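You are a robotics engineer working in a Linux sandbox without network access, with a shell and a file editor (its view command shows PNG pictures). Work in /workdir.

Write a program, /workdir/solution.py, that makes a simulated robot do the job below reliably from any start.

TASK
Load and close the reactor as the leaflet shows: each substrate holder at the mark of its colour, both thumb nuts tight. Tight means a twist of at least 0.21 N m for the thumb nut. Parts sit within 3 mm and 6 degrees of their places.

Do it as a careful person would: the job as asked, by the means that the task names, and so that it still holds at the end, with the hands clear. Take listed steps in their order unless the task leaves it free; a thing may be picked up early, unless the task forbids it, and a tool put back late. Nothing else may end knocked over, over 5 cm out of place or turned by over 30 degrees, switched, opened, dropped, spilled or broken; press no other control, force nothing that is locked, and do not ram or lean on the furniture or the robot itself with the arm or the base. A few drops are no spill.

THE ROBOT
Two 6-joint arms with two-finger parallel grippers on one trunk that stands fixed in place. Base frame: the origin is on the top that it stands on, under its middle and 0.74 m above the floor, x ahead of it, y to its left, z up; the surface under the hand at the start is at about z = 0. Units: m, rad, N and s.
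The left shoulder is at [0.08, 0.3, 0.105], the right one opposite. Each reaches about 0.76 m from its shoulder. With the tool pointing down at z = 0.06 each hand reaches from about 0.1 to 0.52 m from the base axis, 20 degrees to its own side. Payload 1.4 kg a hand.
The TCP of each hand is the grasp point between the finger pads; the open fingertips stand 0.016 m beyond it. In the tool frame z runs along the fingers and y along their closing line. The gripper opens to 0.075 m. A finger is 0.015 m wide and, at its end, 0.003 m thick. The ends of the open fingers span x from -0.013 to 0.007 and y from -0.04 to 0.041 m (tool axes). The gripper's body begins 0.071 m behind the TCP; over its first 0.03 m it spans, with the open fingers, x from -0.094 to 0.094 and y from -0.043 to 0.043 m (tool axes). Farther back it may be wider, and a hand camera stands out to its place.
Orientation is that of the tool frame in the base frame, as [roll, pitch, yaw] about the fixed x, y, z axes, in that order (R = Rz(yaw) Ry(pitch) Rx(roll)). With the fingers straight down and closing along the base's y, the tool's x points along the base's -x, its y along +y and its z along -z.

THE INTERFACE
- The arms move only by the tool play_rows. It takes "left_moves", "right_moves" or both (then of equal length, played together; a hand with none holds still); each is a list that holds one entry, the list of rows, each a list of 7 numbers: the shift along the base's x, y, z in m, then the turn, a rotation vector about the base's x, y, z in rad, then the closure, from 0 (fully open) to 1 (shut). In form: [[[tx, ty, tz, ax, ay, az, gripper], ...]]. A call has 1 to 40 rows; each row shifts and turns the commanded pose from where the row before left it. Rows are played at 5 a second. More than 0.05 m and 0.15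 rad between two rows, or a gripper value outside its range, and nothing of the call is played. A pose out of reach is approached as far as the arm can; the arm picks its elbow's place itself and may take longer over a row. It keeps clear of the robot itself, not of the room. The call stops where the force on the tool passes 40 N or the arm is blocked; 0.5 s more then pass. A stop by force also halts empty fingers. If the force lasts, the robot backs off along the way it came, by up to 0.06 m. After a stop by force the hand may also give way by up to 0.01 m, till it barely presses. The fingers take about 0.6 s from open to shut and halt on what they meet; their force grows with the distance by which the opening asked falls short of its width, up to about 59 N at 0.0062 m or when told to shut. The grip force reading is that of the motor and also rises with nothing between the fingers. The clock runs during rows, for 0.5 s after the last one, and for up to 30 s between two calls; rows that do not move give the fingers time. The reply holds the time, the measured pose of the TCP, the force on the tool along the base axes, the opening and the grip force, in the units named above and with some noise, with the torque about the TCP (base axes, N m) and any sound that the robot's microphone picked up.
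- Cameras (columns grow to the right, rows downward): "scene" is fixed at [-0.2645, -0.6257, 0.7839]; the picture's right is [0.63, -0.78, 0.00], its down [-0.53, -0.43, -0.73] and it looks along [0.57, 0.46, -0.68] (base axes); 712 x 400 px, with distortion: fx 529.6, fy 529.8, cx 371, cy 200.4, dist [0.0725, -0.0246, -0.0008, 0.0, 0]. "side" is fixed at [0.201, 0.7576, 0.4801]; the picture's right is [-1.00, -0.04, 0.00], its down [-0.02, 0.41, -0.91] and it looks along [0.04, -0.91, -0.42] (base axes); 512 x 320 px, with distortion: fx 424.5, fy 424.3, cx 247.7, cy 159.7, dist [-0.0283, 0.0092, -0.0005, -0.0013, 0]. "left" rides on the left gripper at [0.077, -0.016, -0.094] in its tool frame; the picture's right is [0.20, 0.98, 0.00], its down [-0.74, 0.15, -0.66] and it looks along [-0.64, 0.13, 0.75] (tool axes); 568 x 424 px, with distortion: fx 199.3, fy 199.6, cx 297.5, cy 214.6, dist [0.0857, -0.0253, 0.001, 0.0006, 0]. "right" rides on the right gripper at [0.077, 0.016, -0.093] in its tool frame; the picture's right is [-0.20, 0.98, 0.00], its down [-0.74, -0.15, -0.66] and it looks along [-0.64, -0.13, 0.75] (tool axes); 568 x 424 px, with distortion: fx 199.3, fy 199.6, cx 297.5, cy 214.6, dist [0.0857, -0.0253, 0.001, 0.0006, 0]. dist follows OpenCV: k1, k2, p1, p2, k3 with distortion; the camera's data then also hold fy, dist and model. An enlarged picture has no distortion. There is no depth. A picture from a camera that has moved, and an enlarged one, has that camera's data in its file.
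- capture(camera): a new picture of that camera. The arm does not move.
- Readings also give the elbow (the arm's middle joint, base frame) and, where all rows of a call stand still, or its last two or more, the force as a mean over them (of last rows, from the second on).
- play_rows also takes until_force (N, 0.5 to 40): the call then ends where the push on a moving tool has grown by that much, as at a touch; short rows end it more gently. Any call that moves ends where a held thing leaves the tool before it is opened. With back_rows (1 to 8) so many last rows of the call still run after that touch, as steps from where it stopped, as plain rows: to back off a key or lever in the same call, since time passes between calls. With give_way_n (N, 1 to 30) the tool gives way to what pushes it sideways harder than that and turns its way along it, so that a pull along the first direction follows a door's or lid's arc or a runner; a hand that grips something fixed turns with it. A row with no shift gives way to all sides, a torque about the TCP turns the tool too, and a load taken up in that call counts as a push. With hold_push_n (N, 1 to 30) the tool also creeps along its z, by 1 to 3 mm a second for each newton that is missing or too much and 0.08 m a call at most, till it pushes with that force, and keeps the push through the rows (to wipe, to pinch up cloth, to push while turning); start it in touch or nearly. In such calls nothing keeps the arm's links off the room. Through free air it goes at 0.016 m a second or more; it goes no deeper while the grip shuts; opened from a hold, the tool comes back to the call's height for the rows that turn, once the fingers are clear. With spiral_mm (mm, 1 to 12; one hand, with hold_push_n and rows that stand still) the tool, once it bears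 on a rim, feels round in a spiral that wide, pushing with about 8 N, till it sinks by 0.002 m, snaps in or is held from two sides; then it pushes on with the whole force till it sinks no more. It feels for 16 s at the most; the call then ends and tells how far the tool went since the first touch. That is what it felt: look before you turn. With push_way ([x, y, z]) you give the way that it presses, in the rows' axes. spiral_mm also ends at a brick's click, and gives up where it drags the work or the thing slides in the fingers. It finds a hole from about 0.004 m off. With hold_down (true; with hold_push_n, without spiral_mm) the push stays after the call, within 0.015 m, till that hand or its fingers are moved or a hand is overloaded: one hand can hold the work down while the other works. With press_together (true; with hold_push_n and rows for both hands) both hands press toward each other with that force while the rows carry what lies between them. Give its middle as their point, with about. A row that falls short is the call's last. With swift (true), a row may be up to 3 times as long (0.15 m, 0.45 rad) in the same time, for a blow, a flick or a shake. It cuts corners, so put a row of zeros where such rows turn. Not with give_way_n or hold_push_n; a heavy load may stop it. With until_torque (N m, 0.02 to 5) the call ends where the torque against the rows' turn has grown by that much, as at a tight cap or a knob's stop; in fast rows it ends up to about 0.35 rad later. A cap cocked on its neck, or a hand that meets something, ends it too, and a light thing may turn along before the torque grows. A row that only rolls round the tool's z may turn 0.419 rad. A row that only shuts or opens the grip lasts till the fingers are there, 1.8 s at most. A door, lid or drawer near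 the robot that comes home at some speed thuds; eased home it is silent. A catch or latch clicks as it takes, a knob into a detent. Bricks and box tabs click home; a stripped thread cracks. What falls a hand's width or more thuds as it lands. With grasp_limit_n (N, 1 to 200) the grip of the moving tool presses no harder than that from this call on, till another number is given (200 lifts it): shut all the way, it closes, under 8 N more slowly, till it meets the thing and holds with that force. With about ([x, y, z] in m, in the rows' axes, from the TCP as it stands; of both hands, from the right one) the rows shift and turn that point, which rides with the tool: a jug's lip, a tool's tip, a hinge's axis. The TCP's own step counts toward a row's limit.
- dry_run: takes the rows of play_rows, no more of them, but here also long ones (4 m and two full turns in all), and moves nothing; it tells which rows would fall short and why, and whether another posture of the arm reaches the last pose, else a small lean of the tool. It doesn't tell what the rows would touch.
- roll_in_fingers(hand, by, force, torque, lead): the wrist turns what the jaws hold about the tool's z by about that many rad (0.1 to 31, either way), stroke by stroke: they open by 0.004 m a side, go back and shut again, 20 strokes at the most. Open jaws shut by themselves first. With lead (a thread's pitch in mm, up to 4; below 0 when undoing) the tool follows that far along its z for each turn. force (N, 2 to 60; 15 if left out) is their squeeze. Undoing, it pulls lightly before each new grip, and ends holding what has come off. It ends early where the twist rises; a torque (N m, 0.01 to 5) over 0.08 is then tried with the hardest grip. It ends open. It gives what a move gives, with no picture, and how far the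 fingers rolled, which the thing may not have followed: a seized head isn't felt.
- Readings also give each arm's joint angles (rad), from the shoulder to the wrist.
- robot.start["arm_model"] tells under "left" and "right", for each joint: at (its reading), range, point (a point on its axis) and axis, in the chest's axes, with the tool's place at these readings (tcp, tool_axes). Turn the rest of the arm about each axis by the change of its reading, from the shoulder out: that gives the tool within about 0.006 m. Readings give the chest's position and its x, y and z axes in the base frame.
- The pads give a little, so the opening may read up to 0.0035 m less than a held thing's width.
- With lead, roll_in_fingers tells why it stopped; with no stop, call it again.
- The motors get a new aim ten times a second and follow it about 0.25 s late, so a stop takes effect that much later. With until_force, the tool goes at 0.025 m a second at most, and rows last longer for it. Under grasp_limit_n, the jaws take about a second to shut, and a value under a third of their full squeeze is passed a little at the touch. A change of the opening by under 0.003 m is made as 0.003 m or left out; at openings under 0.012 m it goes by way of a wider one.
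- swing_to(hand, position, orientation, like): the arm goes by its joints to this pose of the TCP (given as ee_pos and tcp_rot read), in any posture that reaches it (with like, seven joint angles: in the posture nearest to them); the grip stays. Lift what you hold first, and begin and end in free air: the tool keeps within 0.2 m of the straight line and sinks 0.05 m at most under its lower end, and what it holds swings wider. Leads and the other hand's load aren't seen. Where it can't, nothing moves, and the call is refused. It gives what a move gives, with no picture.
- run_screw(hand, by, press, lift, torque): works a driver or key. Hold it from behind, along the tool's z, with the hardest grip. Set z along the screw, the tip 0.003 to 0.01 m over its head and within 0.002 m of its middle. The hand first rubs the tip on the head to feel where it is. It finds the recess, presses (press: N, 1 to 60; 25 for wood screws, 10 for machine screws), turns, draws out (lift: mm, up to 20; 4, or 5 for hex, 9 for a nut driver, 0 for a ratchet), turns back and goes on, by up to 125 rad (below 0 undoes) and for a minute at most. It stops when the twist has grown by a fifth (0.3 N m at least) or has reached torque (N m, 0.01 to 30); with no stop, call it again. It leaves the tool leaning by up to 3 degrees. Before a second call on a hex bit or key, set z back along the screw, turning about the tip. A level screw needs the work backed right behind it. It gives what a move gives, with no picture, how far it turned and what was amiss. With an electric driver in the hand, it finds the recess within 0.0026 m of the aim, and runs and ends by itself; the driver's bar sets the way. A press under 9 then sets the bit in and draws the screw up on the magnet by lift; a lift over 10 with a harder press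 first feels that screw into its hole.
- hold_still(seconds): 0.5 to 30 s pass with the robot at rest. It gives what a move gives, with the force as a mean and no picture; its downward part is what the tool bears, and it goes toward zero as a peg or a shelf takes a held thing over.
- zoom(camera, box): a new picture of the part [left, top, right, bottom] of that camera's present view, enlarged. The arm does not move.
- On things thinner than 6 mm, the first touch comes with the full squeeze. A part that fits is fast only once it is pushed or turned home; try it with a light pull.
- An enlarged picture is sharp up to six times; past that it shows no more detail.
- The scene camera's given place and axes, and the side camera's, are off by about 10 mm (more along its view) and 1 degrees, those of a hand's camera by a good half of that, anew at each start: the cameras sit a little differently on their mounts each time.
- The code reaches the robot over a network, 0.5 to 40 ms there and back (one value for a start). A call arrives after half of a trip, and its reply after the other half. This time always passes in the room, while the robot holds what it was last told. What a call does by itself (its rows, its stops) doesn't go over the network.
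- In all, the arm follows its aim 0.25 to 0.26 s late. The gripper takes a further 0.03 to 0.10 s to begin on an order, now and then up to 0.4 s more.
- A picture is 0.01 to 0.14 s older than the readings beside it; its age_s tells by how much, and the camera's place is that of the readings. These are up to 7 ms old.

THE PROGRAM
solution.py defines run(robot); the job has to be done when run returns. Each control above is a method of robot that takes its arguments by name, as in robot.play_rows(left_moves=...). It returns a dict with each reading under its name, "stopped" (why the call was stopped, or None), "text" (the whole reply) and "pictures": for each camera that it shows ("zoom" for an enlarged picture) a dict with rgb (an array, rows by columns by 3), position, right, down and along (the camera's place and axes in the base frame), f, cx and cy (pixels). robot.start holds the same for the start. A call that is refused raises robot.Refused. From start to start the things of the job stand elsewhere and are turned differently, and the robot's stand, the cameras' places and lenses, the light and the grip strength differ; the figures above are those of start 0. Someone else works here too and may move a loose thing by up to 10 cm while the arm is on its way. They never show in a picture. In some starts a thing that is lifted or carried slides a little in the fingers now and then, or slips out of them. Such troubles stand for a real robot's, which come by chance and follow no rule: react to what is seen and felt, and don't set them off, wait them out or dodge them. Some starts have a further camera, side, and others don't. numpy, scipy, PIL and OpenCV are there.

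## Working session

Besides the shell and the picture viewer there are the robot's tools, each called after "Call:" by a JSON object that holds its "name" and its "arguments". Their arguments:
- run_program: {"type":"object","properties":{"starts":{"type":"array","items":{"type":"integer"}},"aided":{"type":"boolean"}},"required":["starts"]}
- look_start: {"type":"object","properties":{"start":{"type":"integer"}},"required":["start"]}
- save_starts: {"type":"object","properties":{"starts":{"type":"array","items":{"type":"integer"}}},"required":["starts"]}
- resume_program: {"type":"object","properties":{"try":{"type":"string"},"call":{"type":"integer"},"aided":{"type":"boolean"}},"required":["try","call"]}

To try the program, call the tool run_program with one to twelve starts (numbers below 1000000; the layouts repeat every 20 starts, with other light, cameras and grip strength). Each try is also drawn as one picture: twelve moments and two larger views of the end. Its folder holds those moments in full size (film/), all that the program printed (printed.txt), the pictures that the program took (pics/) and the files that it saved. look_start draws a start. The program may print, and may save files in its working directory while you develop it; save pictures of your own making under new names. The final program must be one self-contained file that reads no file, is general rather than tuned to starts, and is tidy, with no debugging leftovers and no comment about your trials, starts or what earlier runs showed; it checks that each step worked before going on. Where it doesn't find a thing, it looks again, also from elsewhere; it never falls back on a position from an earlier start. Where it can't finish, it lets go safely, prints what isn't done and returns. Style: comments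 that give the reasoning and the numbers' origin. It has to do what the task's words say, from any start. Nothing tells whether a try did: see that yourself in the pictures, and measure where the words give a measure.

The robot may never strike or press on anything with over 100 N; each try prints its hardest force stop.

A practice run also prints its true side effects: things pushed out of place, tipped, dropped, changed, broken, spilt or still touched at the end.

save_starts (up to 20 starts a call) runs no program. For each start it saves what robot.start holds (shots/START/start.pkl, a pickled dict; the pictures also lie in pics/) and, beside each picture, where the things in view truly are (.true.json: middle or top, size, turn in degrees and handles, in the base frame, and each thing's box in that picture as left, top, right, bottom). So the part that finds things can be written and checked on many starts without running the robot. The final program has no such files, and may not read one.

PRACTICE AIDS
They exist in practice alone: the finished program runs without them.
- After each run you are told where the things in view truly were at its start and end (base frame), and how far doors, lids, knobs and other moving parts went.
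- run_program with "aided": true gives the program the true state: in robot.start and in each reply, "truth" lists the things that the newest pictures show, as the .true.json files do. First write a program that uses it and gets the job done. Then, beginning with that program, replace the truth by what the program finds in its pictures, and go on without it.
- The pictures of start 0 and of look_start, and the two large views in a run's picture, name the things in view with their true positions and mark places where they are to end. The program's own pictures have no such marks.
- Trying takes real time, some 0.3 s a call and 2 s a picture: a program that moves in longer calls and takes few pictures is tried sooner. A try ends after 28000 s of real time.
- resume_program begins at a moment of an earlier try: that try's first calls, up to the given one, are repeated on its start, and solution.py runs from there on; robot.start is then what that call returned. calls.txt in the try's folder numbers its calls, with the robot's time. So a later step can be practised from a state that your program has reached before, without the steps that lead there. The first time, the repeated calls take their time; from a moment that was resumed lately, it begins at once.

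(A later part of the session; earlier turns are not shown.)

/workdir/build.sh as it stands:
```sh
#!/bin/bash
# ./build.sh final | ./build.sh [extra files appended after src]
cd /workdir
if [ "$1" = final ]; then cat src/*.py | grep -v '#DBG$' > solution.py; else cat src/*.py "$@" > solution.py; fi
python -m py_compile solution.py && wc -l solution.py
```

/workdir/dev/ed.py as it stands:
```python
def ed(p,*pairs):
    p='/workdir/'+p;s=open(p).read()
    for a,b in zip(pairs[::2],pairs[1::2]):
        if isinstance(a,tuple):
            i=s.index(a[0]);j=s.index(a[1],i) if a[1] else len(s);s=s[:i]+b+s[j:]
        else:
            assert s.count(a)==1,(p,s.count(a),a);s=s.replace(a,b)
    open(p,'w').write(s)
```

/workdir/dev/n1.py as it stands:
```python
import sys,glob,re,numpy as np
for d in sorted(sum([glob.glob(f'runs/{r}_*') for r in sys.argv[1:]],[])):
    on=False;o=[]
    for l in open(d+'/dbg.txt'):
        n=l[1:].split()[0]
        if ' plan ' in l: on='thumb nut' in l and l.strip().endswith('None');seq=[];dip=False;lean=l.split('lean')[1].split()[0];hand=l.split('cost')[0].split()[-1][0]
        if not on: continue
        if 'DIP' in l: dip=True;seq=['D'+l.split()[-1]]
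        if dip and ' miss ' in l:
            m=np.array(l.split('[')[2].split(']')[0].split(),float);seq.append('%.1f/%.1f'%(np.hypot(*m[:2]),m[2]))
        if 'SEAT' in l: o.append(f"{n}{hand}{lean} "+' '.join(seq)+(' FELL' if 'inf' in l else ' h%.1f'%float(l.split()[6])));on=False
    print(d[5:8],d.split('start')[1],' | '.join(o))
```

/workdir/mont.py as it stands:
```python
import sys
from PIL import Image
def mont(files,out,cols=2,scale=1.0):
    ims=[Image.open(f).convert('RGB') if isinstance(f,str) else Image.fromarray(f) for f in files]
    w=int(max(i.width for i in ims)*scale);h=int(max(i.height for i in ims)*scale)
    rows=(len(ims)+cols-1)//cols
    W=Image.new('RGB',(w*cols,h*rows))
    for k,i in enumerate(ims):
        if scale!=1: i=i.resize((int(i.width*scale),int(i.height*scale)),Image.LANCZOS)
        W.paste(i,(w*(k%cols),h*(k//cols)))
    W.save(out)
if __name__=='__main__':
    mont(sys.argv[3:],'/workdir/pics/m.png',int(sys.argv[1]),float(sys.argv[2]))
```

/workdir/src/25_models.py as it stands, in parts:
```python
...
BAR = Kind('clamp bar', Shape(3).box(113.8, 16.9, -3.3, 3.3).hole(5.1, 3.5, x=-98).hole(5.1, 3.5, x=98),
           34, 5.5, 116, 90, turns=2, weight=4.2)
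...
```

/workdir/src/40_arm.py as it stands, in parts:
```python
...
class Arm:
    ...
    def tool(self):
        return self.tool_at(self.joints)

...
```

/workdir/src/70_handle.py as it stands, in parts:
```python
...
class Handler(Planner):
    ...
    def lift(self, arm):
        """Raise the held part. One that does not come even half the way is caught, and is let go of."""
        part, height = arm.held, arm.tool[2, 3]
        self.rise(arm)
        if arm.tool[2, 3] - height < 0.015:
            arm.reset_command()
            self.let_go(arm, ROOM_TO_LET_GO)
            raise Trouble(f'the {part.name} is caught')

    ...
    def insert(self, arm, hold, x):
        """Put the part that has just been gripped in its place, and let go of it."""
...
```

```bash
cd /workdir && cat src/40_arm.py
```

```text
# ---------------------------------------------------------------------------------------------
# The arms
# ---------------------------------------------------------------------------------------------

class Trouble(Exception):
    """A step did not work; the caller looks again and tries anew."""


class NoWay(Trouble):
    """No clear way was found, and nothing has moved."""


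class Missing(Trouble):
    """A part does not show where it was thought to be."""


class Halted(Trouble):
    """The robot ended a move before its last row."""


def turns_about(axis, point, angles):
    """Frames (one for each angle) that turn about base axis 0, 1 or 2 through a point."""
    i, j = (axis + 1) % 3, (axis + 2) % 3
    frames = np.tile(np.eye(4), np.shape(angles) + (1, 1))
    frames[..., i, i] = frames[..., j, j] = np.cos(angles)
    frames[..., j, i] = np.sin(angles)
    frames[..., i, j] = -frames[..., j, i]
    frames[..., :3, 3] = point - frames[..., :3, :3] @ point
    return frames


def spread(frames, points):
    """The points (n x 3) as carried by each of the frames."""
    return np.asarray(points) @ np.swapaxes(frames[..., :3, :3], -1, -2) + frames[..., None, :3, 3]


def squared_up(axes):
    """The rotation matrix nearest to three rounded axes."""
    u, _, v = np.linalg.svd(np.array(axes, float).T)
    return u @ v


def camera_pose(picture):
    """Where the motors put the camera that took the picture."""
    return pose(squared_up([picture[key] for key in ('right', 'down', 'along')]), picture['position'])


class Linkage:
    """Kinematics of an arm as its motors read it. All methods also take stacks of poses."""

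    JOINTS = [0, 1, 3, 4, 5, 6]  # the third of the seven readings is a dummy
    # In this posture the joints' axes lie along the base's z, y, y, y, x and z.
    SQUARE = np.array([0, 0, 1, 1, 1, 0]) * math.pi / 2
    AXES = (2, 1, 1, 1, 0, 2)

    def __init__(self, start, name):
        model = start['arm_model'][name]
        at, points, axes, self.range = (np.array(model[key], float)[self.JOINTS]
                                        for key in ('at', 'point', 'axis', 'range'))
        frame = pose(squared_up(start['chest axes']), start['chest position'])
        self.points, self.signs = np.zeros((6, 3)), np.zeros(6)
        for i in range(6):
            self.points[i] = apply(frame, points[i])
            self.signs[i] = np.sign((frame[:3, :3] @ axes[i])[self.AXES[i]])
            turn = rot(unit(axes[i]) * (self.SQUARE[i] - at[i]))
            frame = frame @ pose(turn, points[i] - turn @ points[i])
        self.square_tool = frame @ pose(squared_up(model['tool_axes']), model['tcp'])
        self.wrist = np.append(self.points[5, :2], self.points[4, 2])  # where the last two axes meet
        self.bones = np.diff(self.flat(np.vstack([self.points[:4], self.wrist])))

    @staticmethod
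    def flat(points):
        """Points in the arm's plane as z + ix, which a turn about y multiplies by exp(i angle)."""
        return points[..., 2] + 1j * points[..., 0]

    def links(self, joints):
        angles = (joints - self.SQUARE) * self.signs
        turns = (turns_about(self.AXES[i], self.points[i], angles[..., i]) for i in range(6))
        return list(itertools.accumulate(turns, np.matmul))

    def forward(self, joints):
        return self.links(joints)[-1] @ self.square_tool

    def backward(self, tools):
        """Joint angles with the elbow up; not a number where the arm is too short."""
        motion = tools @ inverse(self.square_tool)
        wrist = spread(motion, [self.wrist])[..., 0, :] - self.points[0]
        swing = np.arctan2(wrist[..., 1], wrist[..., 0])
        motion = turns_about(2, self.points[0], -swing) @ motion
        pitch = np.arctan2(motion[..., 0, 2], motion[..., 2, 2])
        tilt = -np.arcsin(np.clip(motion[..., 1, 2], -1, 1))
        roll = np.arctan2(motion[..., 1, 0], motion[..., 1, 1])
        _, upper, lower, cuff = self.bones
        aim = self.flat(spread(motion, [self.wrist])[..., 0, :] - self.points[1]) - cuff * np.exp(1j * pitch)
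        cosine = (abs(aim) ** 2 - abs(upper) ** 2 - abs(lower) ** 2) / abs(2 * upper * lower)
        bend = np.arccos(np.clip(cosine, -1, 1)) - np.angle(lower / upper)
        lift = np.angle(aim / (upper + lower * np.exp(1j * bend)))
        angles = np.stack([swing, lift, bend, pitch - lift - bend, tilt, roll], -1)
        return np.where(np.abs(cosine)[..., None] < 1, angles * self.signs + self.SQUARE, np.nan)

    def rates(self, joints, point):
        """Shift of a point on the hand, and the hand's turn, per radian of each joint (6 x 6)."""
        columns = []
        for i, link in enumerate(self.links(joints)):
            axis = link[:3, self.AXES[i]] * self.signs[i]
            columns.append(np.append(np.cross(axis, point - apply(link, self.points[i])), axis))
        return np.array(columns).T

    def clip(self, joints, margin):
        return np.clip(joints, self.range[:, 0] + margin, self.range[:, 1] - margin)

    def spare(self, joints):
        """How far (rad) the arm is from the nearest end of a joint's range, or from losing a degree
        of freedom: at the ends of the third and fifth joints, and with the wrist over its foot."""
        spare = np.minimum(joints - self.range[:, 0], self.range[:, 1] - joints)
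        spare[..., [2, 4]] -= 0.25
        pitches = np.cumsum(((joints - self.SQUARE) * self.signs)[..., :4] * [0, 1, 1, 1], -1)
        wrist = np.exp(1j * pitches) @ self.bones
        return np.nan_to_num(np.minimum(spare.min(-1), np.angle(wrist) - 0.2), nan=-1.0)


PARKED = np.array([-0.7, -0.35, 1.65, 1.45, math.pi / 2, 0])  # drawn back, and swung to its own side


class Arm:
    """One arm with its hand and camera. Poses given to it and by it are true ones: its readings
    are corrected by 18 errors (a zero for each joint, a step of the base, a step of the tool)."""

    # Together these make the 2 to 6 degrees and few millimetres by which the readings are said to be off.
    ERROR_SPREAD = np.repeat([0.025, 0.05, 8 * MM, 0.006, 1 * MM, 0.005], 3)
    # A sliding joint trails its command by DRAG (rad), on top of a trim for the arm's sag that is
    # learnt as it moves. At rest it sticks harder, and so it starts with a jump of about 0.006 rad.
    # Drag and stiffness were measured by comparing commands with the joints' readings.
    DRAG = np.array([4.5, 14, 7, 9.5, 10.5, 6.5]) * 0.001
    STIFFNESS = np.array([80, 80, 80, 10, 10, 10])  # N m per rad

    def __init__(self, robot, name):
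        self.robot, self.name = robot, name
        self.linkage = Linkage(robot.start, name)
        self.errors, self.trim = np.zeros(18), np.zeros(6)
        self.drift = np.eye(4)  # what the errors leave unexplained at the place where the hand works
        self.table = None  # its colour in this hand's camera
        self.closure = 0.0
        self.held, self.grip = None, None  # a part in the fingers, and its pose in the tool's frame
        self.take_readings(robot.start)
        self.command = self.joints
        camera = camera_pose(robot.start['pictures'][name])
        self.mount = self.nominal_mount = inverse(self.linkage.forward(self.joints)) @ camera

    def take_readings(self, reply):
        self.joints = np.array(reply[self.name + '_joint angles'])[Linkage.JOINTS]
        self.opening = reply[self.name + '_width']
        self.force = np.array(reply[self.name + '_contact_force'])  #DBG
        self.torque = np.array(reply[self.name + '_moment'])
        self.first_picture = None  # since these readings

    def corrections(self):
        return self.drift @ moved(np.eye(4), self.errors[6:12]), moved(np.eye(4), self.errors[12:])

    def tool_at(self, joints):
        base, tip = self.corrections()
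        return base @ self.linkage.forward(joints + self.errors[:6]) @ tip

    def joints_for(self, tools):
        base, tip = self.corrections()
        return self.linkage.backward(inverse(base) @ tools @ inverse(tip)) - self.errors[:6]

    def error_rates(self, joints):
        """The camera's step per unit of each error (6 x 18)."""
        tool = self.tool_at(joints)
        axes, camera = tool[:3, :3], (tool @ self.mount)[:3, 3]
        rates = np.zeros((6, 18))
        rates[:, :6] = self.linkage.rates(joints + self.errors[:6], camera - self.errors[6:9])
        rates[:, 6:12], rates[:, 12:] = np.eye(6), np.kron(np.eye(2), axes)
        rates[:3, 9:12] = np.cross(np.eye(3), camera).T
        rates[:3, 15:] = np.cross(axes.T, camera - tool[:3, 3]).T
        return rates

    @property
    def tool(self):
        return self.tool_at(self.joints)

    @property
    def parked(self):
        return np.abs(self.joints - PARKED).max() < 0.08

    @property
    def load(self):
        return self.held.kind.weight if self.held else 0.0

    def hand(self):
        return Body(hand_shape(max(self.opening, 0.0)), self.tool)

    def balls(self, joints):
        """Centres and radii of balls that enclose the arm: five for its foot and upper arm,
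        five for the forearm and wrist, five for the hand and its camera."""
        links, points = self.linkage.links(joints + self.errors[:6]), self.linkage.points
        centres = [spread(links[0], points[:1]), spread(links[1], np.linspace(points[1], points[2], 4)),
                   spread(links[2], np.linspace(points[2], points[3], 5)[1:]),
                   spread(links[3], [points[4] + 0.015 * EX]),
                   spread(links[5] @ self.linkage.square_tool,
                          [(-0.044, 0, -0.165), (-0.044, 0, -0.115), (-0.044, 0, -0.062),
                           (-0.008, 0, -0.012), self.mount[:3, 3] + [0.006, 0, -0.007]])]
        radii = [0.06, 0.055, 0.04, 0.04, 0.06, 0.045, 0.045, 0.045, 0.05, 0.05, 0.045, 0.045, 0.075, 0.04, 0.025]
        return np.concatenate(centres, axis=-2) + self.errors[6:9], np.array(radii)

    def rows_needed(self, path, shift, turn):
        """For each leg of a path of the joints, the rows it takes at so many metres or radians a row."""
        tools = self.linkage.forward(path)
        steps = np.array([step_between(a, b) for a, b in zip(tools, tools[1:])]).reshape(-1, 2, 3)
        return (np.linalg.norm(steps, axis=2) / [shift, turn]).max(1) + 1e-9

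    def play(self, commands, in_touch=False, **options):
        """Command the joint angles in turn, one a row."""
        commands = self.linkage.clip(commands, 0.004)
        if (self.linkage.spare(commands) < min(self.linkage.spare(self.command) - 0.03, -0.1)).any():
            raise Trouble(f'the {self.name} arm cannot reach there')
        corners = np.vstack([self.command, commands])
        counts = self.rows_needed(corners, 0.047, 0.143)  # a row may be 0.05 m and 0.15 rad long
        commands = np.vstack([np.linspace(a, b, math.ceil(count) + 1)[1:]
                              for a, b, count in zip(corners, commands, counts)])
        dragged = [self.joints]
        for command in commands - self.trim - self.load * self.bend(commands):
            dragged.append(np.clip(dragged[-1], command - self.DRAG, command + self.DRAG))
        for first in range(0, len(commands), 40):  # a call takes 40 rows
            batch = commands[first:first + 40]
            tools = self.linkage.forward(np.vstack([self.command, batch]))
            rows = [step_between(a, b).tolist() + [self.closure] for a, b in zip(tools, tools[1:])]
            reply = self.robot.play_rows(**{self.name + '_moves': [rows]}, **options)
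            self.take_readings(reply)
            self.command = batch[-1]
            if reply['stopped'] or 'out of reach' in reply['text'] and np.ptp(corners, axis=0).max() > 0.01:
                self.reset_command()
                raise Halted(f"the {self.name} arm stopped: {reply['stopped'] or 'out of reach'}")
        if not in_touch:
            slid = np.ptp(dragged, axis=0) > 0.003
            self.trim = np.clip(self.trim + 0.7 * slid * (dragged[-1] - self.joints), -0.05, 0.05)
        return reply

    def reset_command(self):
        """Rows count from the commanded pose, which is not known after a stop.
        A swing to where the arm already is sets it anew."""
        self.trim = np.zeros(6)
        self.command = self.linkage.clip(self.joints + self.load * self.bend(self.joints), 0.02)
        tool = self.linkage.forward(self.command)
        dbg('RESET', self.name)  #DBG
        with contextlib.suppress(self.robot.Refused):
            self.take_readings(self.robot.swing_to(
                hand=self.name, position=tool[:3, 3].tolist(), like=np.insert(self.command, 2, 0).tolist(),
                orientation=Rotation.from_matrix(tool[:3, :3]).as_euler('xyz').tolist()))
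            dbg('  reset done', (self.command - self.joints) * 1e3)  #DBG

    def follow(self, waypoints):
        """Go through the joint angles, easing in and out, and more slowly with a load."""
        if np.abs(self.trim).max() > 0.04:  # more than sag can explain
            self.reset_command()
        trim, pace, waypoints = self.trim, 0.7 if self.held else 1.0, np.array(waypoints)
        corners = np.vstack([self.command, waypoints + trim + self.load * self.bend(waypoints)])
        path = np.vstack([np.linspace(a, b, 20) for a, b in zip(corners, corners[1:])])
        rows = np.maximum(self.rows_needed(path, 0.035, 0.135), np.abs(np.diff(path, axis=0)).max(1) / 0.135)
        done = np.append(0, np.cumsum(rows / pace))
        self.drift = np.eye(4)
        shares = np.cumsum([0.4] + [1] * max(0, math.ceil(done[-1] - 1.2)) + [0.6, 0.2, 0])
        self.play(np.array([np.interp(shares / shares[-1] * done[-1], done, joint) for joint in path.T]).T)
        for _ in range(3):  # a wrist joint may still be under way
            if (np.abs(waypoints[-1] - self.joints)[3:] > self.DRAG[3:] + 0.015).any():
                dbg('  waiting', (self.command - self.joints) * 1e3)  #DBG
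                self.play([self.command] * 2)
                self.trim[3:] = trim[3:]

    def bend(self, joints):
        """How far each joint gives under one newton that pushes the TCP up."""
        heights = self.linkage.forward(joints[..., None, :] + 1e-6 * np.eye(7, 6))[..., 2, 3]
        return (heights[..., :6] - heights[..., 6:]) / 1e-6 / self.STIFFNESS

    def within_reach(self, tool):
        """Joint angles for the pose, leant outward about the TCP as far as the wrist needs."""
        across = unit(np.cross(tool[:3, 3] - self.linkage.points[0], UP))
        joints = self.joints_for(np.array([moved(tool, np.append([0, 0, 0], across * lean * DEG))
                                           for lean in range(50)]))
        reached = self.linkage.spare(joints) > 0.025
        if not reached.any():
            raise Trouble(f'the {self.name} arm cannot reach there')
        return joints[reached.argmax()]

    def steer(self, path, in_touch=False, push=0.0, **options):
        """Take the joints along the path, leading each by its drag. At the end the lead is taken
        off, since a joint on the verge of sliding is shaken loose by the next one that moves.
        To push down (N), each joint is led further by as much as that force bends it."""
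        if np.abs(self.command - self.joints).max() > 0.25:  # no push bends a joint so far: rows fell short
            self.reset_command()
        path = np.vstack([self.joints, path])
        moving = np.ptp(path, axis=0) > 0.0025
        leads = moving * self.DRAG * np.sign(np.diff(path, axis=0))
        bent = path + (self.load - push) * self.bend(path)
        ready = np.linspace(self.command - self.trim, bent[0] + 0.8 * leads[0], 3)[1:]
        commands = np.vstack([ready, bent[1:] + leads, bent[-1] + leads[-1], bent[-1] + 0.2 * leads[-1]])
        self.play(commands + self.trim, in_touch or push > 0, **options)
        dbg('  steer', len(path), 'left', (path[-1] - self.joints) * 1e3, step_between(self.tool, self.tool_at(path[-1]))[:3] * 1e3, 'trim', (self.trim * 1e3).round(), 'F', self.force, self.torque)  #DBG

    def relax(self):
        """Stop pushing against whatever the hand touches."""
        self.steer([self.joints], in_touch=True)

    def glide(self, tool, pace=6 * MM, **how):
        """Go straight to the pose at up to pace metres a row."""
        start = self.tool
        step = step_between(start, tool)
        count = math.ceil(max(norm(step[:3]) / pace, norm(step[3:]) / 0.05, 2))
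        self.steer([self.within_reach(moved(start, share * step))
                    for share in np.arange(1, count + 1) / count], **how)

    def settle(self, tool, tolerance, patience=4):
        """Go to the pose, and correct until the readings put the TCP that close."""
        for _ in range(patience):
            self.glide(tool)
            if norm(tool[:3, 3] - self.tool[:3, 3]) < tolerance:
                break

    def shift(self, point, step, **how):
        """Move so that a point that rides on the tool makes the step."""
        self.glide(moved(pose(at=point), step) @ pose(at=-point) @ self.tool, **how)

    def wiggle(self, point, step, push, twist=0.0, sway=0.0):
        """Make the step while twisting to and fro about the vertical through the point, or swaying
        out and back on a spiral. Friction then works against that, and hardly against the push."""
        start, path = pose(at=-point) @ self.tool, []
        for share in np.linspace(0, 1, 17)[1:]:
            aside = rot(UP * 4 * math.pi * share)[:, 0]
            frame = pose(rot(UP * twist * aside[1]), point + sway * math.sin(math.pi * share) * aside)
            path.append(self.within_reach(moved(frame, share * step) @ start))
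        self.steer(path, push=push)

    def rates(self, point):
        return self.linkage.rates(self.joints + self.errors[:6], point)

    def nudge(self, point, step, turning):
        """Shift the point level (and turn it about the vertical) by less than the joints' jumps.
        Only the light wrist joints move, and each backs off first, so that it is already sliding
        when it gets to its goal. That repeats to 0.5 mm."""
        rates, change = self.rates(point), np.zeros(6)
        wanted, wrist = ([0, 1, 5], [3, 4, 5]) if turning else ([0, 1], [3, 4])
        change[wrist] = np.linalg.solve(rates[np.ix_(wanted, wrist)], step[wanted])
        goal = self.joints + change
        back = goal + (np.abs(change) > 0.0012) * np.where(rates[2] > 0.02, 0.018, -0.018)  # never downward
        self.steer(np.vstack([(self.joints + back) / 2, np.linspace(back, goal, 4)]))

    def dip_way(self, point):
        """The point's step for each metre that the shoulder alone lowers it."""
        rate = self.rates(point)[:, 1]
        return rate / -rate[2]

    def dip(self, point, height, depth):
        """Lower the point through a height of free air and then by a depth, by the shoulder alone.
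        That lies about as high as the work, so the way is nearly straight down, and friction holds
        all other joints where they are."""
        rate = self.rates(point)[2, 1]
        goal = self.joints[1] - (height + depth) / rate
        for _ in range(3):
            self.steer(self.joints + np.outer([1 / 3, 2 / 3, 1], np.eye(6)[1] * (goal - self.joints[1])), True)
            if (self.joints[1] - goal) * rate < depth + MM:
                break
            self.trim[1] += 0.5 * (goal - self.joints[1])  # a stretched arm sticks harder

    def set_fingers(self, opening, squeeze=200):
        self.closure = float(np.clip(1 - opening / FULL_OPENING, 0, 1))
        self.play([self.command] * 3, in_touch=True, grasp_limit_n=squeeze)
        dbg('  fingers', opening, self.opening)  #DBG

    def look(self, points=None, margin=0.0):
        """A view from the hand's camera, enlarged to the points and margin metres around them."""
        whole = self.robot.start['pictures'][self.name]
        size = np.array(whole['rgb'].shape[1::-1])
        low, high = np.zeros(2), size
        if points is not None:
            local = apply(inverse(self.tool @ self.mount), points)
            local[:, 2] = np.maximum(local[:, 2], 0.03)
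            flat = np.clip(local[:, :2] / local[:, 2:], -1.5, 1.5)
            square = (flat ** 2).sum(1, keepdims=True)
            bulge = 1 + whole['dist'][0] * square + whole['dist'][1] * square ** 2
            pixels = whole['f'] * flat * bulge + [whole['cx'], whole['cy']]
            around = whole['f'] * margin * np.sqrt(1 + square) / local[:, 2:]
            low, high = np.maximum((pixels - around).min(0), 0), np.minimum((pixels + around).max(0), size)
            half = np.maximum(high - low, size / 6) / 2  # past six times there is no more detail
            middle = np.clip((low + high) / 2, half, size - half)
            low, high = middle - half, middle + half
        box = [int(round(edge)) for edge in (*low, *high)]
        picture = self.robot.zoom(camera=self.name, box=box)['pictures']['zoom']
        # An arm at rest creeps by a millimetre or two a minute, which shows in its camera's given place.
        self.first_picture = self.first_picture or picture
        view = View(picture, self.tool @ self.mount @ inverse(camera_pose(self.first_picture)) @ camera_pose(picture))
        view.hand, view.table = Body(self.hand().shape, view.frame @ inverse(self.mount)), self.table
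        keep('view', (self.name, view.frame, view.hand.frame, self.opening, self.table))  #DBG
        return view
```

```bash
cd /workdir && sed -n 928,960p runs/035_start158/dbg.txt | cut -c1-220; grep -n "" runs/035_start158/calls.txt | sed -n 783,796p | cut -c1-260
```

```text
[782 1252s] TROUBLE the right arm stopped: stopped in row 5 (right hand): the arm was blocked; the commanded pose is now the measured one work>advance>move_part>insert>dip_in>start_thread>centre_on_tip>relax>steer>play
[783 1253s] REPLY play_rows None ['stops so far: 1']
[783 1253s]   steer 2 left [ 4. -5.  0. -2.  5. -2.] [-0.04 -0.17  1.49] trim [ 1.  9. -4. -1.  3.  6.] F [-0.9 -1.4 -0.8] [-0.04 -0.03  0.01]
[784 1255s] REPLY play_rows None ['stops so far: 1']
[784 1255s]   steer 2 left [ 0. -5.  9. -4.  0.  0.] [-0.39 -0.38  0.  ] trim [0. 0. 0. 0. 0. 0.] F [1.  1.5 2.7] [ 0.02 -0.07  0.03]
[784 1255s]  miss [-0.91 -0.66  0.02 -1.94  2.89  0.  ] []
[785 1257s] REPLY play_rows None ['stops so far: 1']
[785 1257s]   steer 5 left [ -1.73 -39.   -45.34 150.99  -9.56  15.97] [-24.71 -22.14  22.8 ] trim [  0. -27. -32.  50.   0.   0.] F [ -2.4  -4.3 -14.3] [ 0.51 -0.57  0.08]
[785 1257s] RESET right
[786 1258s] REPLY swing_to None ['stops so far: 1']
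[786 1258s]   reset done [  2. -11. -17.   2.  -1.   7.]
[787 1262s] REPLY play_rows None ['stops so far: 1']
[787 1262s]   waiting [  69.52  149.45   39.9  -267.62 -138.18    5.48]
[788 1263s] REPLY play_rows None ['stops so far: 1']
[788 1263s]   waiting [  69.52  149.45   38.9  -267.62 -139.18    5.48]
[789 1264s] REPLY play_rows None ['stops so far: 1']
[789 1264s]   waiting [  69.52  149.45   38.9  -267.62 -139.18    5.48]
[790 1265s] REPLY play_rows None ['stops so far: 1']
[791 1265s] grip 0.3752 [-0.42 -0.6   0.86 -2.86 36.3   3.31]
[792 1270s] REPLY play_rows stopped in row 21 (right hand): the force on the tool passed its limit at 44 N (the readings are from after the stop); the commanded pose is now the measured one ['stops so far: 2, the hardest
[792 1270s] RESET right
[793 1271s] REPLY swing_to None ['stops so far: 2, the hardest at 44 N']
[793 1271s]   reset done [ 2.  0.  5. -3. -1. -1.]
[793 1271s] TROUBLE the right arm stopped: stopped in row 21 (right hand): the force on the tool passed its limit at 44 N (the readings are from after the stop); the commanded pose is now the measured one work>recover>fr
[794 1273s] REPLY play_rows None ['stops so far: 2, the hardest at 44 N']
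[794 1273s]   steer 2 left [ 2. -6.  2. -2.  0.  0.] [-0.59 -0.18  0.99] trim [ 1.  9. -4. -1.  3.  6.] F [-0.7  1.6 -1.2] [-0.01 -0.01  0.  ]
[795 1274s] REPLY play_rows None ['stops so far: 2, the hardest at 44 N']
[795 1274s]   steer 2 left [ 2.  2. -2.  1.  1.  0.] [-0.43  0.75 -0.33] trim [0. 0. 0. 0. 0. 0.] F [ 0.1 -0.6 -0.9] [0.11 0.07 0.04]
[795 1274s]  miss [-33.26 -21.23   1.99  19.83 279.17  -0.  ] []
[796 1277s] REPLY play_rows None ['stops so far: 2, the hardest at 44 N']
[796 1277s]   steer 5 left [  3.1  -39.7  -32.03  16.75  13.05  -4.91] [-0.06 -1.35 28.07] trim [  0. -28. -22.  12.   0.   0.] F [ -2.4  -4.7 -11.7] [ 0.27 -0.02  0.  ]
[797 1280s] REPLY play_rows stopped in row 9 (right hand): the arm was blocked; the commanded pose is now the measured one ['stops so far: 3, the hardest at 44 N', 'stopped in row 9 (right hand): the arm was blocked; the
[797 1280s] RESET right
783:783 1253.1 s play_rows
784:784 1254.6 s play_rows
785:785 1257.2 s play_rows
786:786 1258.1 s swing_to
787:787 1262.0 s play_rows
788:788 1262.9 s play_rows
789:789 1263.8 s play_rows
790:790 1264.7 s play_rows
791:791 1264.7 s zoom
792:792 1270.5 s play_rows
793:793 1271.2 s swing_to
794:794 1272.7 s play_rows
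795:795 1274.2 s play_rows
796:796 1276.7 s play_rows
```

```bash
cd /workdir && python - <<'E'
import sys; sys.path.insert(0,'dev')
from ed import ed
ed('src/70_handle.py',
'''        """Raise the held part. One that does not come even half the way is caught, and is let go of."""
''','''        """Raise the held part by 0.03 m or more. One that hardly comes is caught, and is let go of.
        That cannot be told of the bar, under whose weight the arm may lag by half the way."""
''',
'''        if arm.tool[2, 3] - height < 0.015:
''','''        if part.kind is not BAR and arm.tool[2, 3] - height < 0.012:
''')
E
sed -n 20,32p src/70_handle.py; python dev/n1.py 035 2>&1 | tail -30
```

```text
        arm.glide(arm.tool_at(self.over(self.room(arm), arm.tool, least)), 8 * MM)

    def lift(self, arm):
        """Raise the held part by 0.03 m or more. One that hardly comes is caught, and is let go of.
        That cannot be told of the bar, under whose weight the arm may lag by half the way."""
        part, height = arm.held, arm.tool[2, 3]
        self.rise(arm)
        if part.kind is not BAR and arm.tool[2, 3] - height < 0.012:
            arm.reset_command()
            self.let_go(arm, ROOM_TO_LET_GO)
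            raise Trouble(f'the {part.name} is caught')

    def approach(self, arm, tool, opening):
035 132 804r-15 D0 0.3/1.5 1.9/1.8 1.0/1.5 h0.3 | 935r0 D0 0.4/-0.0 0.3/1.1 0.6/1.8 h0.2
035 140 840r-5 D0 0.1/1.3 0.9/1.4 h-0.3 | 941r-5 D0 0.2/1.6 0.8/1.3 h0.1
035 141 792r-5 D1 1.1/1.2 0.6/1.3 h0.1 | 907r-15 D0 1.2/1.4 0.3/1.9 h-1.1
035 143 794r-5 D0 1.1/1.9 1.3/2.0 h-0.4 | 893r0 D0 0.5/1.8 0.3/2.0 h-0.3
035 147 832r-30 D0 1.4/-1.1 0.4/1.9 0.8/2.1 h-0.3 | 963r-5 D0 1.0/1.9 0.8/2.3 h-1.4
035 148 771r0 D0 0.5/1.0 1.9/0.3 1.8/0.4 0.5/0.8 h0.6 | 870r-20 D0 0.1/1.8 0.3/1.9 h0.1
035 150 836r0 D0 0.2/1.4 0.4/1.3 h0.3 | 953r-10 D0 0.3/1.4 0.3/1.3 h-0.3
035 151 891r0 D0 0.5/0.7 0.3/0.7 0.4/0.9 h-0.1 | 1010r-10 D0 0.2/0.9 0.5/1.7 h-0.9
035 153 808r-10 D1 1.2/1.7 1.2/1.6 h0.3 | 936r-25 D0 1.3/2.1 1.4/2.1 h-0.1
035 155 752r-10 D0 1.1/1.7 1.6/1.8 1.1/1.9 h0.2 | 902r10 D2 0.6/1.5 1.3/1.7 h-0.3
035 156 921r0 D1 0.6/1.6 0.5/1.8 h-0.1 | 1030r-20 D0 1.1/1.2 1.4/1.7 1.7/1.7 1.7/1.7 h-0.3
035 158 852l-25 D0 1.1/2.4 1.0/2.4 h-0.2 | 1003r0 D0 0.5/-0.0 1.4/2.4 0.6/1.1 1.1/1.8 h0.2
```

View /workdir/runs/035_start147/film.png

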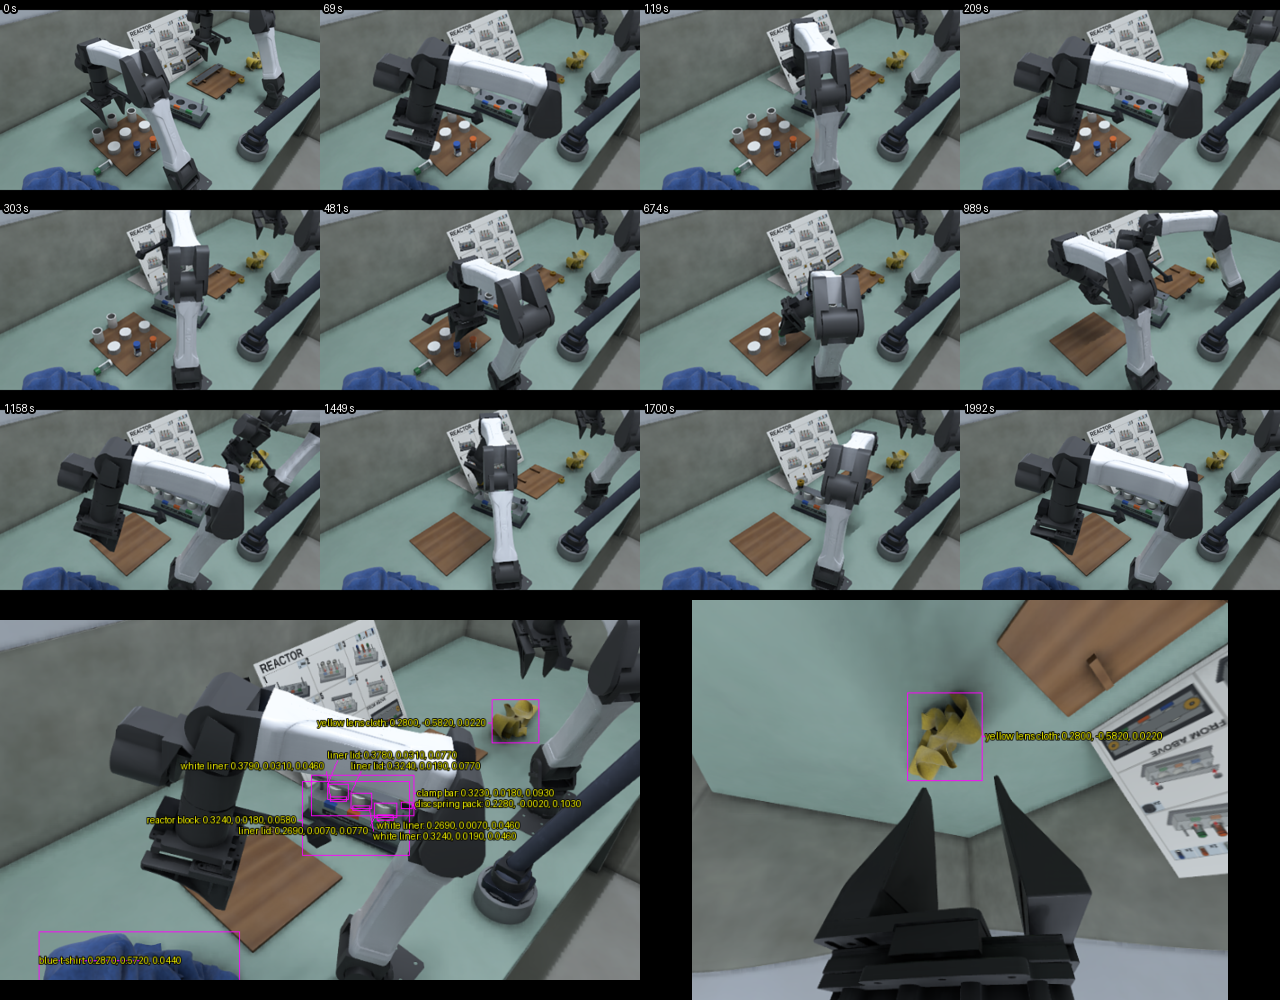

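```bash
cd /workdir && ls runs/035_start147/pics | grep png | tail -8; f=$(ls runs/035_start147/pics/*.png | tail -6); python mont.py 3 0.8 $f; grep "TQ" runs/035_start147/dbg.txt | tail -8 | cut -c1-120
```

```text
984_zoom.png
991_zoom.png
992_zoom.png
995_zoom.png
996_zoom.png
997_zoom.png
998_zoom.png
999_zoom.png
[1082 1944s] TQ 37 [-3.  3.  1.] 291 118 117.1
[1083 1946s] TQ 32 [ 0. -1.  0.] 291 122 117.1
[1084 1947s] TQ 28 [-2.  4.  1.] 291 126 117
[1085 1949s] TQ 38 [-2.  1.  0.] 291 130 117
[1086 1950s] TQ 37 [-1.  0.  0.] 291 134 117
[1087 1952s] TQ 38 [-1.  1. -0.] 291 138 117
[1088 1954s] TQ 45 [-1. -1.  1.] 291 142 117
[1102 1981s] TQ 54 [ 1. -3.  1.] 307 10 116.8
```

View /workdir/pics/m.png

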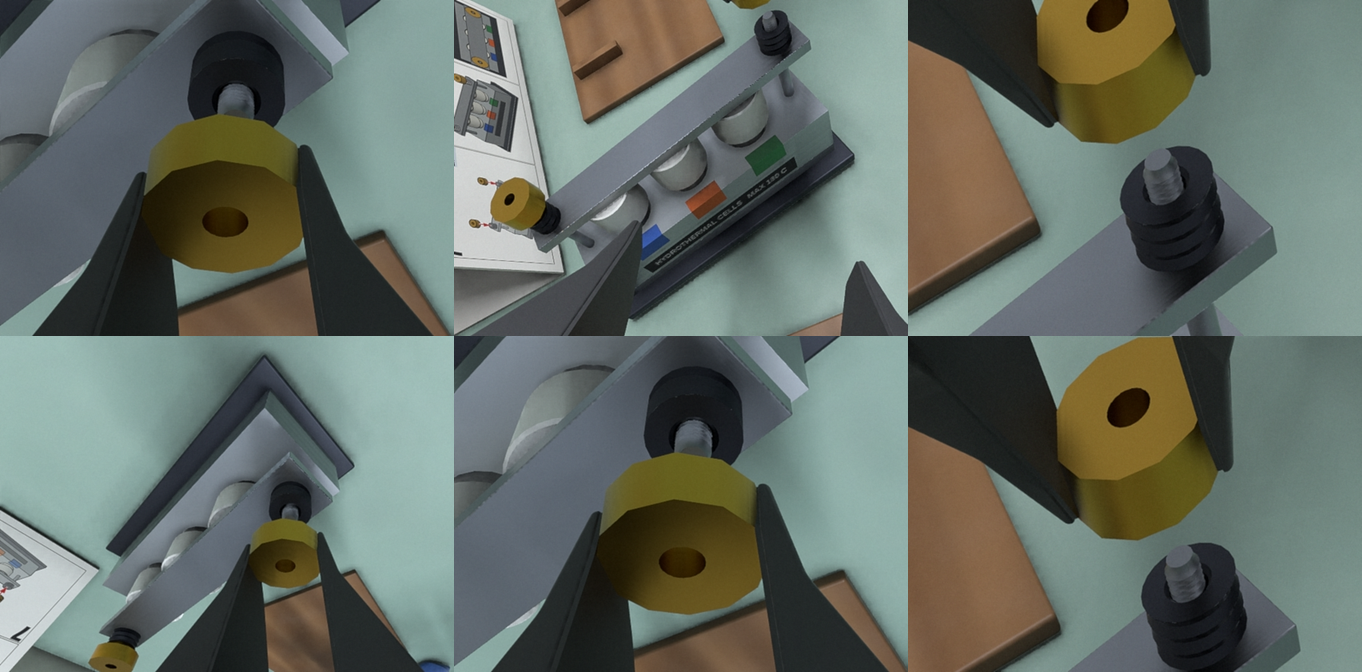

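```bash
cd /workdir && f=$(ls runs/035_start147/pics/*.png | sort -V | tail -4); echo $f; python mont.py 2 0.7 $f; (./build.sh && timeout 500 python dev/smoke.py runs/028_start31 2>&1 | tail -8)
```

```text
runs/035_start147/pics/1155_zoom.png runs/035_start147/pics/1156_zoom.png runs/035_start147/pics/1166_zoom.png runs/035_start147/pics/1167_zoom.png
2526 solution.py
The reactor is loaded and closed.
1059.2000000000844 719
```

View /workdir/pics/m.png

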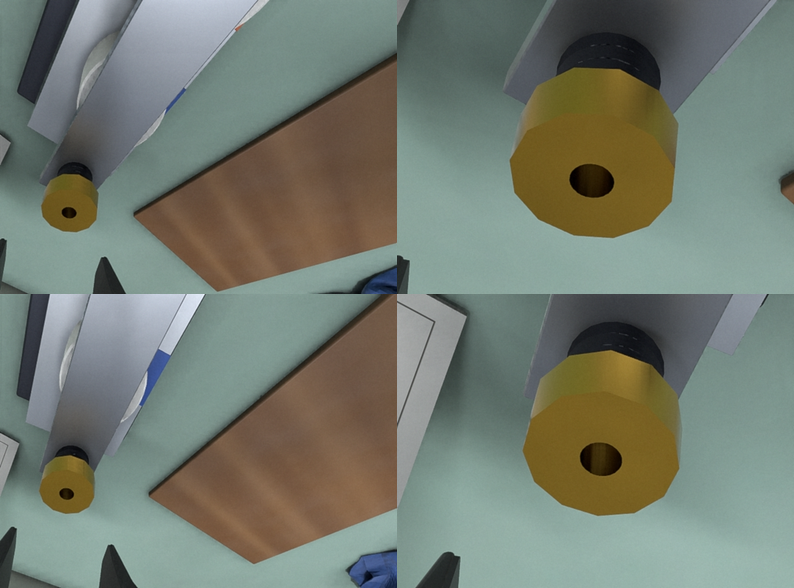

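```bash
cd /workdir && ./build.sh final && python dev/lint.py; sed -n 1,330p solution.py
```

```text
2445 solution.py
once: []
attr never loaded: set()
funcs never used: ['run']
undefined: set()
False [] 0
"""Load and close the reactor: liners, substrate holders, lids, clamp bar, spring packs, thumb nuts.

The arms are soft and their readings are off by degrees, while the fits leave about a millimetre.
So everything is measured with the hand cameras, by fitting the parts' known shapes to edges:

1. Each hand looks at the block from many postures, which gives its place and the arm's errors.
2. The table is surveyed for the parts, and for what has to be kept clear of.
3. Each part is inspected, picked up and brought over its place. There the camera shows both the
   block and the part in the fingers, and the part is lined up, lowered and pressed home.
4. The nuts are turned stroke by stroke until the twist shows that they are tight.

Every step is checked. After a mishap the robot frees its hands, looks again and goes on from there.
"""

import collections
import contextlib
import functools
import itertools
import math

import cv2
import numpy as np
from scipy.spatial import ConvexHull, cKDTree
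from scipy.spatial.transform import Rotation

MM = 0.001
DEG = math.pi / 180
EX, EY, UP = np.eye(3)
CHANCE = np.random.default_rng(0)  # views and detours are found by sampling


# ---------------------------------------------------------------------------------------------
# Rigid motions
# ---------------------------------------------------------------------------------------------

def rot(vector):
    """Rotation matrix of a rotation vector."""
    return cv2.Rodrigues(np.asarray(vector, float))[0]


def rotvec(matrix):
    """Rotation vector of a rotation matrix (OpenCV rounds very small turns to zero)."""
    sine = 0.5 * np.array([matrix[2, 1] - matrix[1, 2], matrix[0, 2] - matrix[2, 0],
                           matrix[1, 0] - matrix[0, 1]])
    if np.trace(matrix) > 2.9999:
        return sine
    return cv2.Rodrigues(np.ascontiguousarray(matrix))[0].ravel()


def norm(vector):
    return float(np.linalg.norm(vector))


def unit(vectors):
    return vectors / np.maximum(np.linalg.norm(vectors, axis=-1, keepdims=True), 1e-12)


def heading(vector):
    return math.atan2(vector[1], vector[0])


def angle_between(a, b):
    return math.acos(np.clip(unit(a) @ unit(b), -1, 1))


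def turn_onto(a, b):
    """The shortest rotation that takes direction a to direction b."""
    axis = np.cross(a, b)
    if norm(axis) < 1e-9:
        axis = np.cross(a, [0.6, 0.8, 0.01])
    return rot(unit(axis) * angle_between(a, b))


def pose(rotation=np.eye(3), at=(0, 0, 0)):
    frame = np.eye(4)
    frame[:3, :3], frame[:3, 3] = rotation, at
    return frame


def inverse(frame):
    return np.linalg.inv(frame)  # transposing would let rounding errors grow in chained corrections


def apply(frame, points):
    return np.asarray(points) @ frame[:3, :3].T + frame[:3, 3]


def shifted(frame, shift):
    return pose(frame[:3, :3], frame[:3, 3] + shift)


def moved(frame, step):
    """The frame shifted by step[:3] and turned by step[3:] about its own origin (base axes)."""
    return pose(rot(step[3:]) @ frame[:3, :3], frame[:3, 3] + step[:3])


def step_between(a, b):
    """The step that moves frame a to frame b."""
    return np.concatenate([b[:3, 3] - a[:3, 3], rotvec(b[:3, :3] @ a[:3, :3].T)])


# ---------------------------------------------------------------------------------------------
# Shapes: the edges that a camera can see, and convex solids for hiding and collision tests
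# ---------------------------------------------------------------------------------------------

class Solid:
    """A convex solid, kept as the planes that bound it."""

    def __init__(self, corners):
        self.corners = np.asarray(corners, float)
        planes = np.unique(ConvexHull(self.corners).equations.round(6), axis=0)
        self.normals, self.offsets = planes[:, :3], planes[:, 3]
        self.middle = (self.corners.min(0) + self.corners.max(0)) / 2
        self.radius = np.linalg.norm(self.corners - self.middle, axis=1).max()

    def distance(self, points):
        """A lower bound of each point's distance; below zero inside."""
        return (points @ self.normals.T + self.offsets).max(1)

    def skin(self, spacing):
        """Points that cover the surface."""
        ticks = [np.linspace(low, high, math.ceil((high - low) / spacing) + 1)
                 for low, high in zip(self.corners.min(0), self.corners.max(0))]
        grid = np.stack(np.meshgrid(*ticks), -1).reshape(-1, 3)
        heights = grid @ self.normals.T + self.offsets
        onto = grid - heights.max(1, keepdims=True) * self.normals[heights.argmax(1)]
        near = (np.abs(heights.max(1)) < spacing / 2) & (self.distance(onto) < 0.2 * MM)
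        return np.vstack([onto[near], self.corners])

    def top(self, points, up):
        """How far above each point the solid's upper side lies; zero beside the solid."""
        rate = self.normals @ up + 1e-15
        cut = -(points @ self.normals.T + self.offsets) / rate
        top, bottom = cut[:, rate > 0].min(1), cut[:, rate < 0].max(1)
        return np.where(top > bottom, top, 0)

    def hides(self, eye, points, grow):
        """Which lines of sight pass through the solid, grown by that much?"""
        sight = points - eye
        off_line = np.linalg.norm(np.cross(unit(sight), self.middle - eye), axis=1)
        near = off_line < self.radius + 2 * abs(grow)
        if near.any():
            start = self.normals @ eye + self.offsets - grow
            rate = sight[near] @ self.normals.T + 1e-15
            cut = -start / rate
            enter = np.where(rate < 0, cut, 0).max(1)
            leave = np.where(rate > 0, cut, 1).min(1)
            near[near] = np.maximum(enter, 0) < np.minimum(leave, 1)
        return near


class Shape:
    """Points on edges, each with its direction, the normals of the two faces that meet there
    and the weight that it has where both faces show (on the outline it weighs 1).
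    The builders take millimetres."""

    def __init__(self, spacing):
        self.spacing = spacing
        self.edges = np.zeros((0, 13))
        self.solids = []
        self.mouth = None

    def skin(self):
        return np.vstack([solid.skin(np.clip(solid.radius / 8, 2.5 * MM, 5 * MM)) for solid in self.solids])

    def corners(self):
        return np.vstack([solid.corners for solid in self.solids])

    def edge(self, a, b, normal_1, normal_2, crease):
        count = max(1, round(norm(b - a) / self.spacing))
        points = a + np.outer((np.arange(count) + 0.5) / count, b - a)
        rest = np.concatenate([unit(b - a), normal_1, normal_2, [crease]])
        self.edges = np.vstack([self.edges, np.hstack([points * MM, np.tile(rest, (count, 1))])])

    def loft(self, rings, creases, upright_crease):
        """Edges of the surface through level rings. They run up the outside and down a hole;
        level faces adjoin the first and the last one."""
        rings = np.asarray(rings, float)
        onward = np.roll(rings, -1, axis=1)
        faces = unit(np.cross(onward[:-1] - rings[:-1], rings[1:] - rings[:-1]))
        level = np.tile(UP * np.sign(rings[-1, 0, 2] - rings[0, 0, 2]), (1, rings.shape[1], 1))
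        faces = np.concatenate([-level, faces, level])
        for i, j in np.ndindex(rings.shape[:2]):
            if creases[i] is not None:
                self.edge(rings[i, j], onward[i, j], faces[i, j], faces[i + 1, j], creases[i])
            if i and upright_crease is not None:
                self.edge(rings[i - 1, j], rings[i, j], faces[i, j - 1], faces[i, j], upright_crease)

    @staticmethod
    def ring(radius, z, x, sides):
        angles = (np.arange(sides) + 0.5) * 2 * math.pi / sides
        return np.c_[x + radius * np.cos(angles), radius * np.sin(angles), np.full(sides, z)]

    def drum(self, radius, low, high, x=0.0, bevel=0.0, sides=48, crease=1.0):
        if bevel:
            profile = [(radius - bevel, low), (radius, low + bevel),
                       (radius, high - bevel), (radius - bevel, high)]
            creases = [0, 0.3, 0.3, 0]
        else:
            profile, creases = [(radius, low), (radius, high)], [crease, crease]
        self.loft([self.ring(r, z, x, sides) for r, z in profile], creases, 0)
        corners = [self.ring(r, z, x, min(sides, 16)) for r, z in profile]
        self.solids.append(Solid(np.vstack(corners) * MM))
        return self

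    def box(self, half_x, half_y, low, high, crease=1.0):
        rings = [[(i * half_x, j * half_y, z) for i, j in ((1, 1), (-1, 1), (-1, -1), (1, -1))]
                 for z in (low, high)]
        self.loft(rings, [crease, crease], crease / 3)
        self.solids.append(Solid(np.vstack(rings) * MM))
        return self

    def outline(self, corners, normal):
        """A closed figure on a flat face."""
        corners = np.asarray(corners, float)
        for a, b in zip(corners, np.roll(corners, -1, axis=0)):
            self.edge(a, b, normal, normal, 1.0)
        return self

    def hole(self, radius, z, facing=1, x=0.0):
        return self.outline(self.ring(radius, z, x, 48 if radius > 8 else 24), UP * facing)

    def well(self, radius, floor, mouth):
        self.mouth = np.array([radius, floor, mouth]) * MM
        return self.hole(radius, floor).hole(radius, mouth)


# All sizes were measured with the hand cameras. The block's frame lies on the table under its
# middle, with x through the bores and the colour marks on its -y side.
BLOCK_TOP = 56.2 * MM
STUD_TOP = 116 * MM
BORES = (-56 * MM, 0.0, 56 * MM)
STUDS = (-98 * MM, 98 * MM)
MARK_Y = -29.5 * MM
BOARD_TOP = 8 * MM
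COLOURS = ('blue', 'orange', 'green')


def block_shape():
    top = BLOCK_TOP / MM
    shape = Shape(3).box(120, 50, 0, 10.2, crease=0.3).box(110.1, 35.2, 10.2, top)
    for x in np.array(BORES) / MM:
        shape.hole(18.35, top, x=x)
        shape.outline([(x - 14, -35.2, top), (x + 14, -35.2, top), (x + 14, -24, top),
                       (x - 14, -24, top)], UP)
    for x in np.array(STUDS) / MM:
        shape.drum(4, top - 0.8, STUD_TOP / MM, x, bevel=0.8, sides=24)
    return shape


BLOCK = block_shape()
FLIP = pose(rot(EX * math.pi))


class Kind:
    """A kind of part. Its frame lies in its middle, with z pointing up once it is in the reactor.
    In mm: its width between the fingers; how far these reach down it; and the height of its
    underside as it begins to enter, and when it is home. It can be held at so many turns about z,
    and goes in with either of so many ends up. Its weight (N) is given where it bends the arm."""

    def __init__(self, name, shape, width, bite, entry, seat, turns=36, ends=1, weight=0.0):
        self.name, self.shape, self.turns = name, shape, np.arange(turns) * 2 * math.pi / turns
        self.ends, self.weight = [np.eye(4), FLIP][:ends], weight
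        self.width, self.bite, self.entry, self.seat = np.array([width, bite, entry, seat]) * MM
        self.half = shape.corners[:, 2].max()

    def fills(self, opening):
        """Whether shut fingers that read this opening can be holding such a part (the pads give)."""
        return abs(opening + 1 * MM - self.width) < 3 * MM


LINER = Kind('liner', Shape(2.5).drum(18.12, -26, 26, bevel=1.2).well(14.08, -22, 24.8), 36, 12, 56.2, 20)
HOLDER = Kind('holder', Shape(2).drum(12.82, -30, -22.8, bevel=0.8).drum(11.8, 14.1, 30, bevel=0.8), 24, 9, 72, 24)
LID = Kind('lid', Shape(2.5).drum(22.12, -12.5, 12.5, bevel=0.9).hole(19, -12.5, facing=-1), 44, 14, 72, 65)
BAR = Kind('clamp bar', Shape(3).box(113.8, 16.9, -3.3, 3.3).hole(5.1, 3.5, x=-98).hole(5.1, 3.5, x=98),
           34, 5.5, 116, 90, turns=2, weight=4.2)
SPRING = Kind('spring pack', Shape(1.5).drum(11.08, -6, 6, crease=0.3).hole(5.6, 6).hole(5.6, -6, facing=-1),
              22, 9, 116, 97, ends=2)
NUT = Kind('thumb nut', Shape(1.5).drum(16.15, -4, 8.5, sides=12).drum(9, -8.5, -4).hole(4.35, 8.5)
           .hole(4.35, -8.5, facing=-1), 31, 11, 116, 114.4, turns=12)
NUT_DOWN = 109 * MM  # a nut is put on its stud's tip, and from there screwed down onto the spring pack
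# The leaflet's steps in their order: a kind of part, and its place along the block.
LEAFLET = [*itertools.product((LINER, HOLDER, LID), BORES), (BAR, 0.0), *itertools.product((SPRING, NUT), STUDS)]

# The gripper, by the robot's description; the fingers' taper was measured with the hand cameras.
FULL_OPENING = 75 * MM
FINGERTIP = 16 * MM  # beyond the TCP
# Sections of a finger from its root to its tip, in mm and tool axes:
# z, least x, most x, and how far its inner and outer faces lie beyond half the opening.
FINGER = ((-46, -60.6, 7, 3.1, 22.2), (-11, -28.9, 7, 0.8, 7.65), (16, -5, 7, 0, 2.85))


@functools.lru_cache(maxsize=64)
def hand_shape(opening):
    """The fingers' outline, and solids for the fingers, their wings and the rail."""
    shape, half = Shape(1.5), opening / MM / 2
    boxes = [((-90, 8), (-45, 45), (-90, -66))]
    for side in (1, -1):
        rings = []
        for z, back, front, inner, outer in FINGER:
            low, high = sorted((side * (half + inner), side * (half + outer)))
            rings.append([(front, high, z), (back, high, z), (back, low, z), (front, low, z)])
        shape.loft(rings, [None, 0, 0], 0)
        shape.solids += [Solid(np.vstack(pair) * MM) for pair in zip(rings, rings[1:])]
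        boxes.append(((-94, 8), (side * (half + 3), side * (half + 27)), (-72, -45)))
    shape.solids += [Solid(np.array(list(itertools.product(*box))) * MM) for box in boxes]
    return shape


# ---------------------------------------------------------------------------------------------
# Fitting shapes to the edges in pictures
# ---------------------------------------------------------------------------------------------

class Body:
    """A shape at a pose in the base frame."""

    def __init__(self, shape, frame):
        self.shape, self.frame = shape, frame

    @property
    def at(self):
        return self.frame[:3, 3]

    @property
    def axis(self):
        return self.frame[:3, 2]

    @property
```

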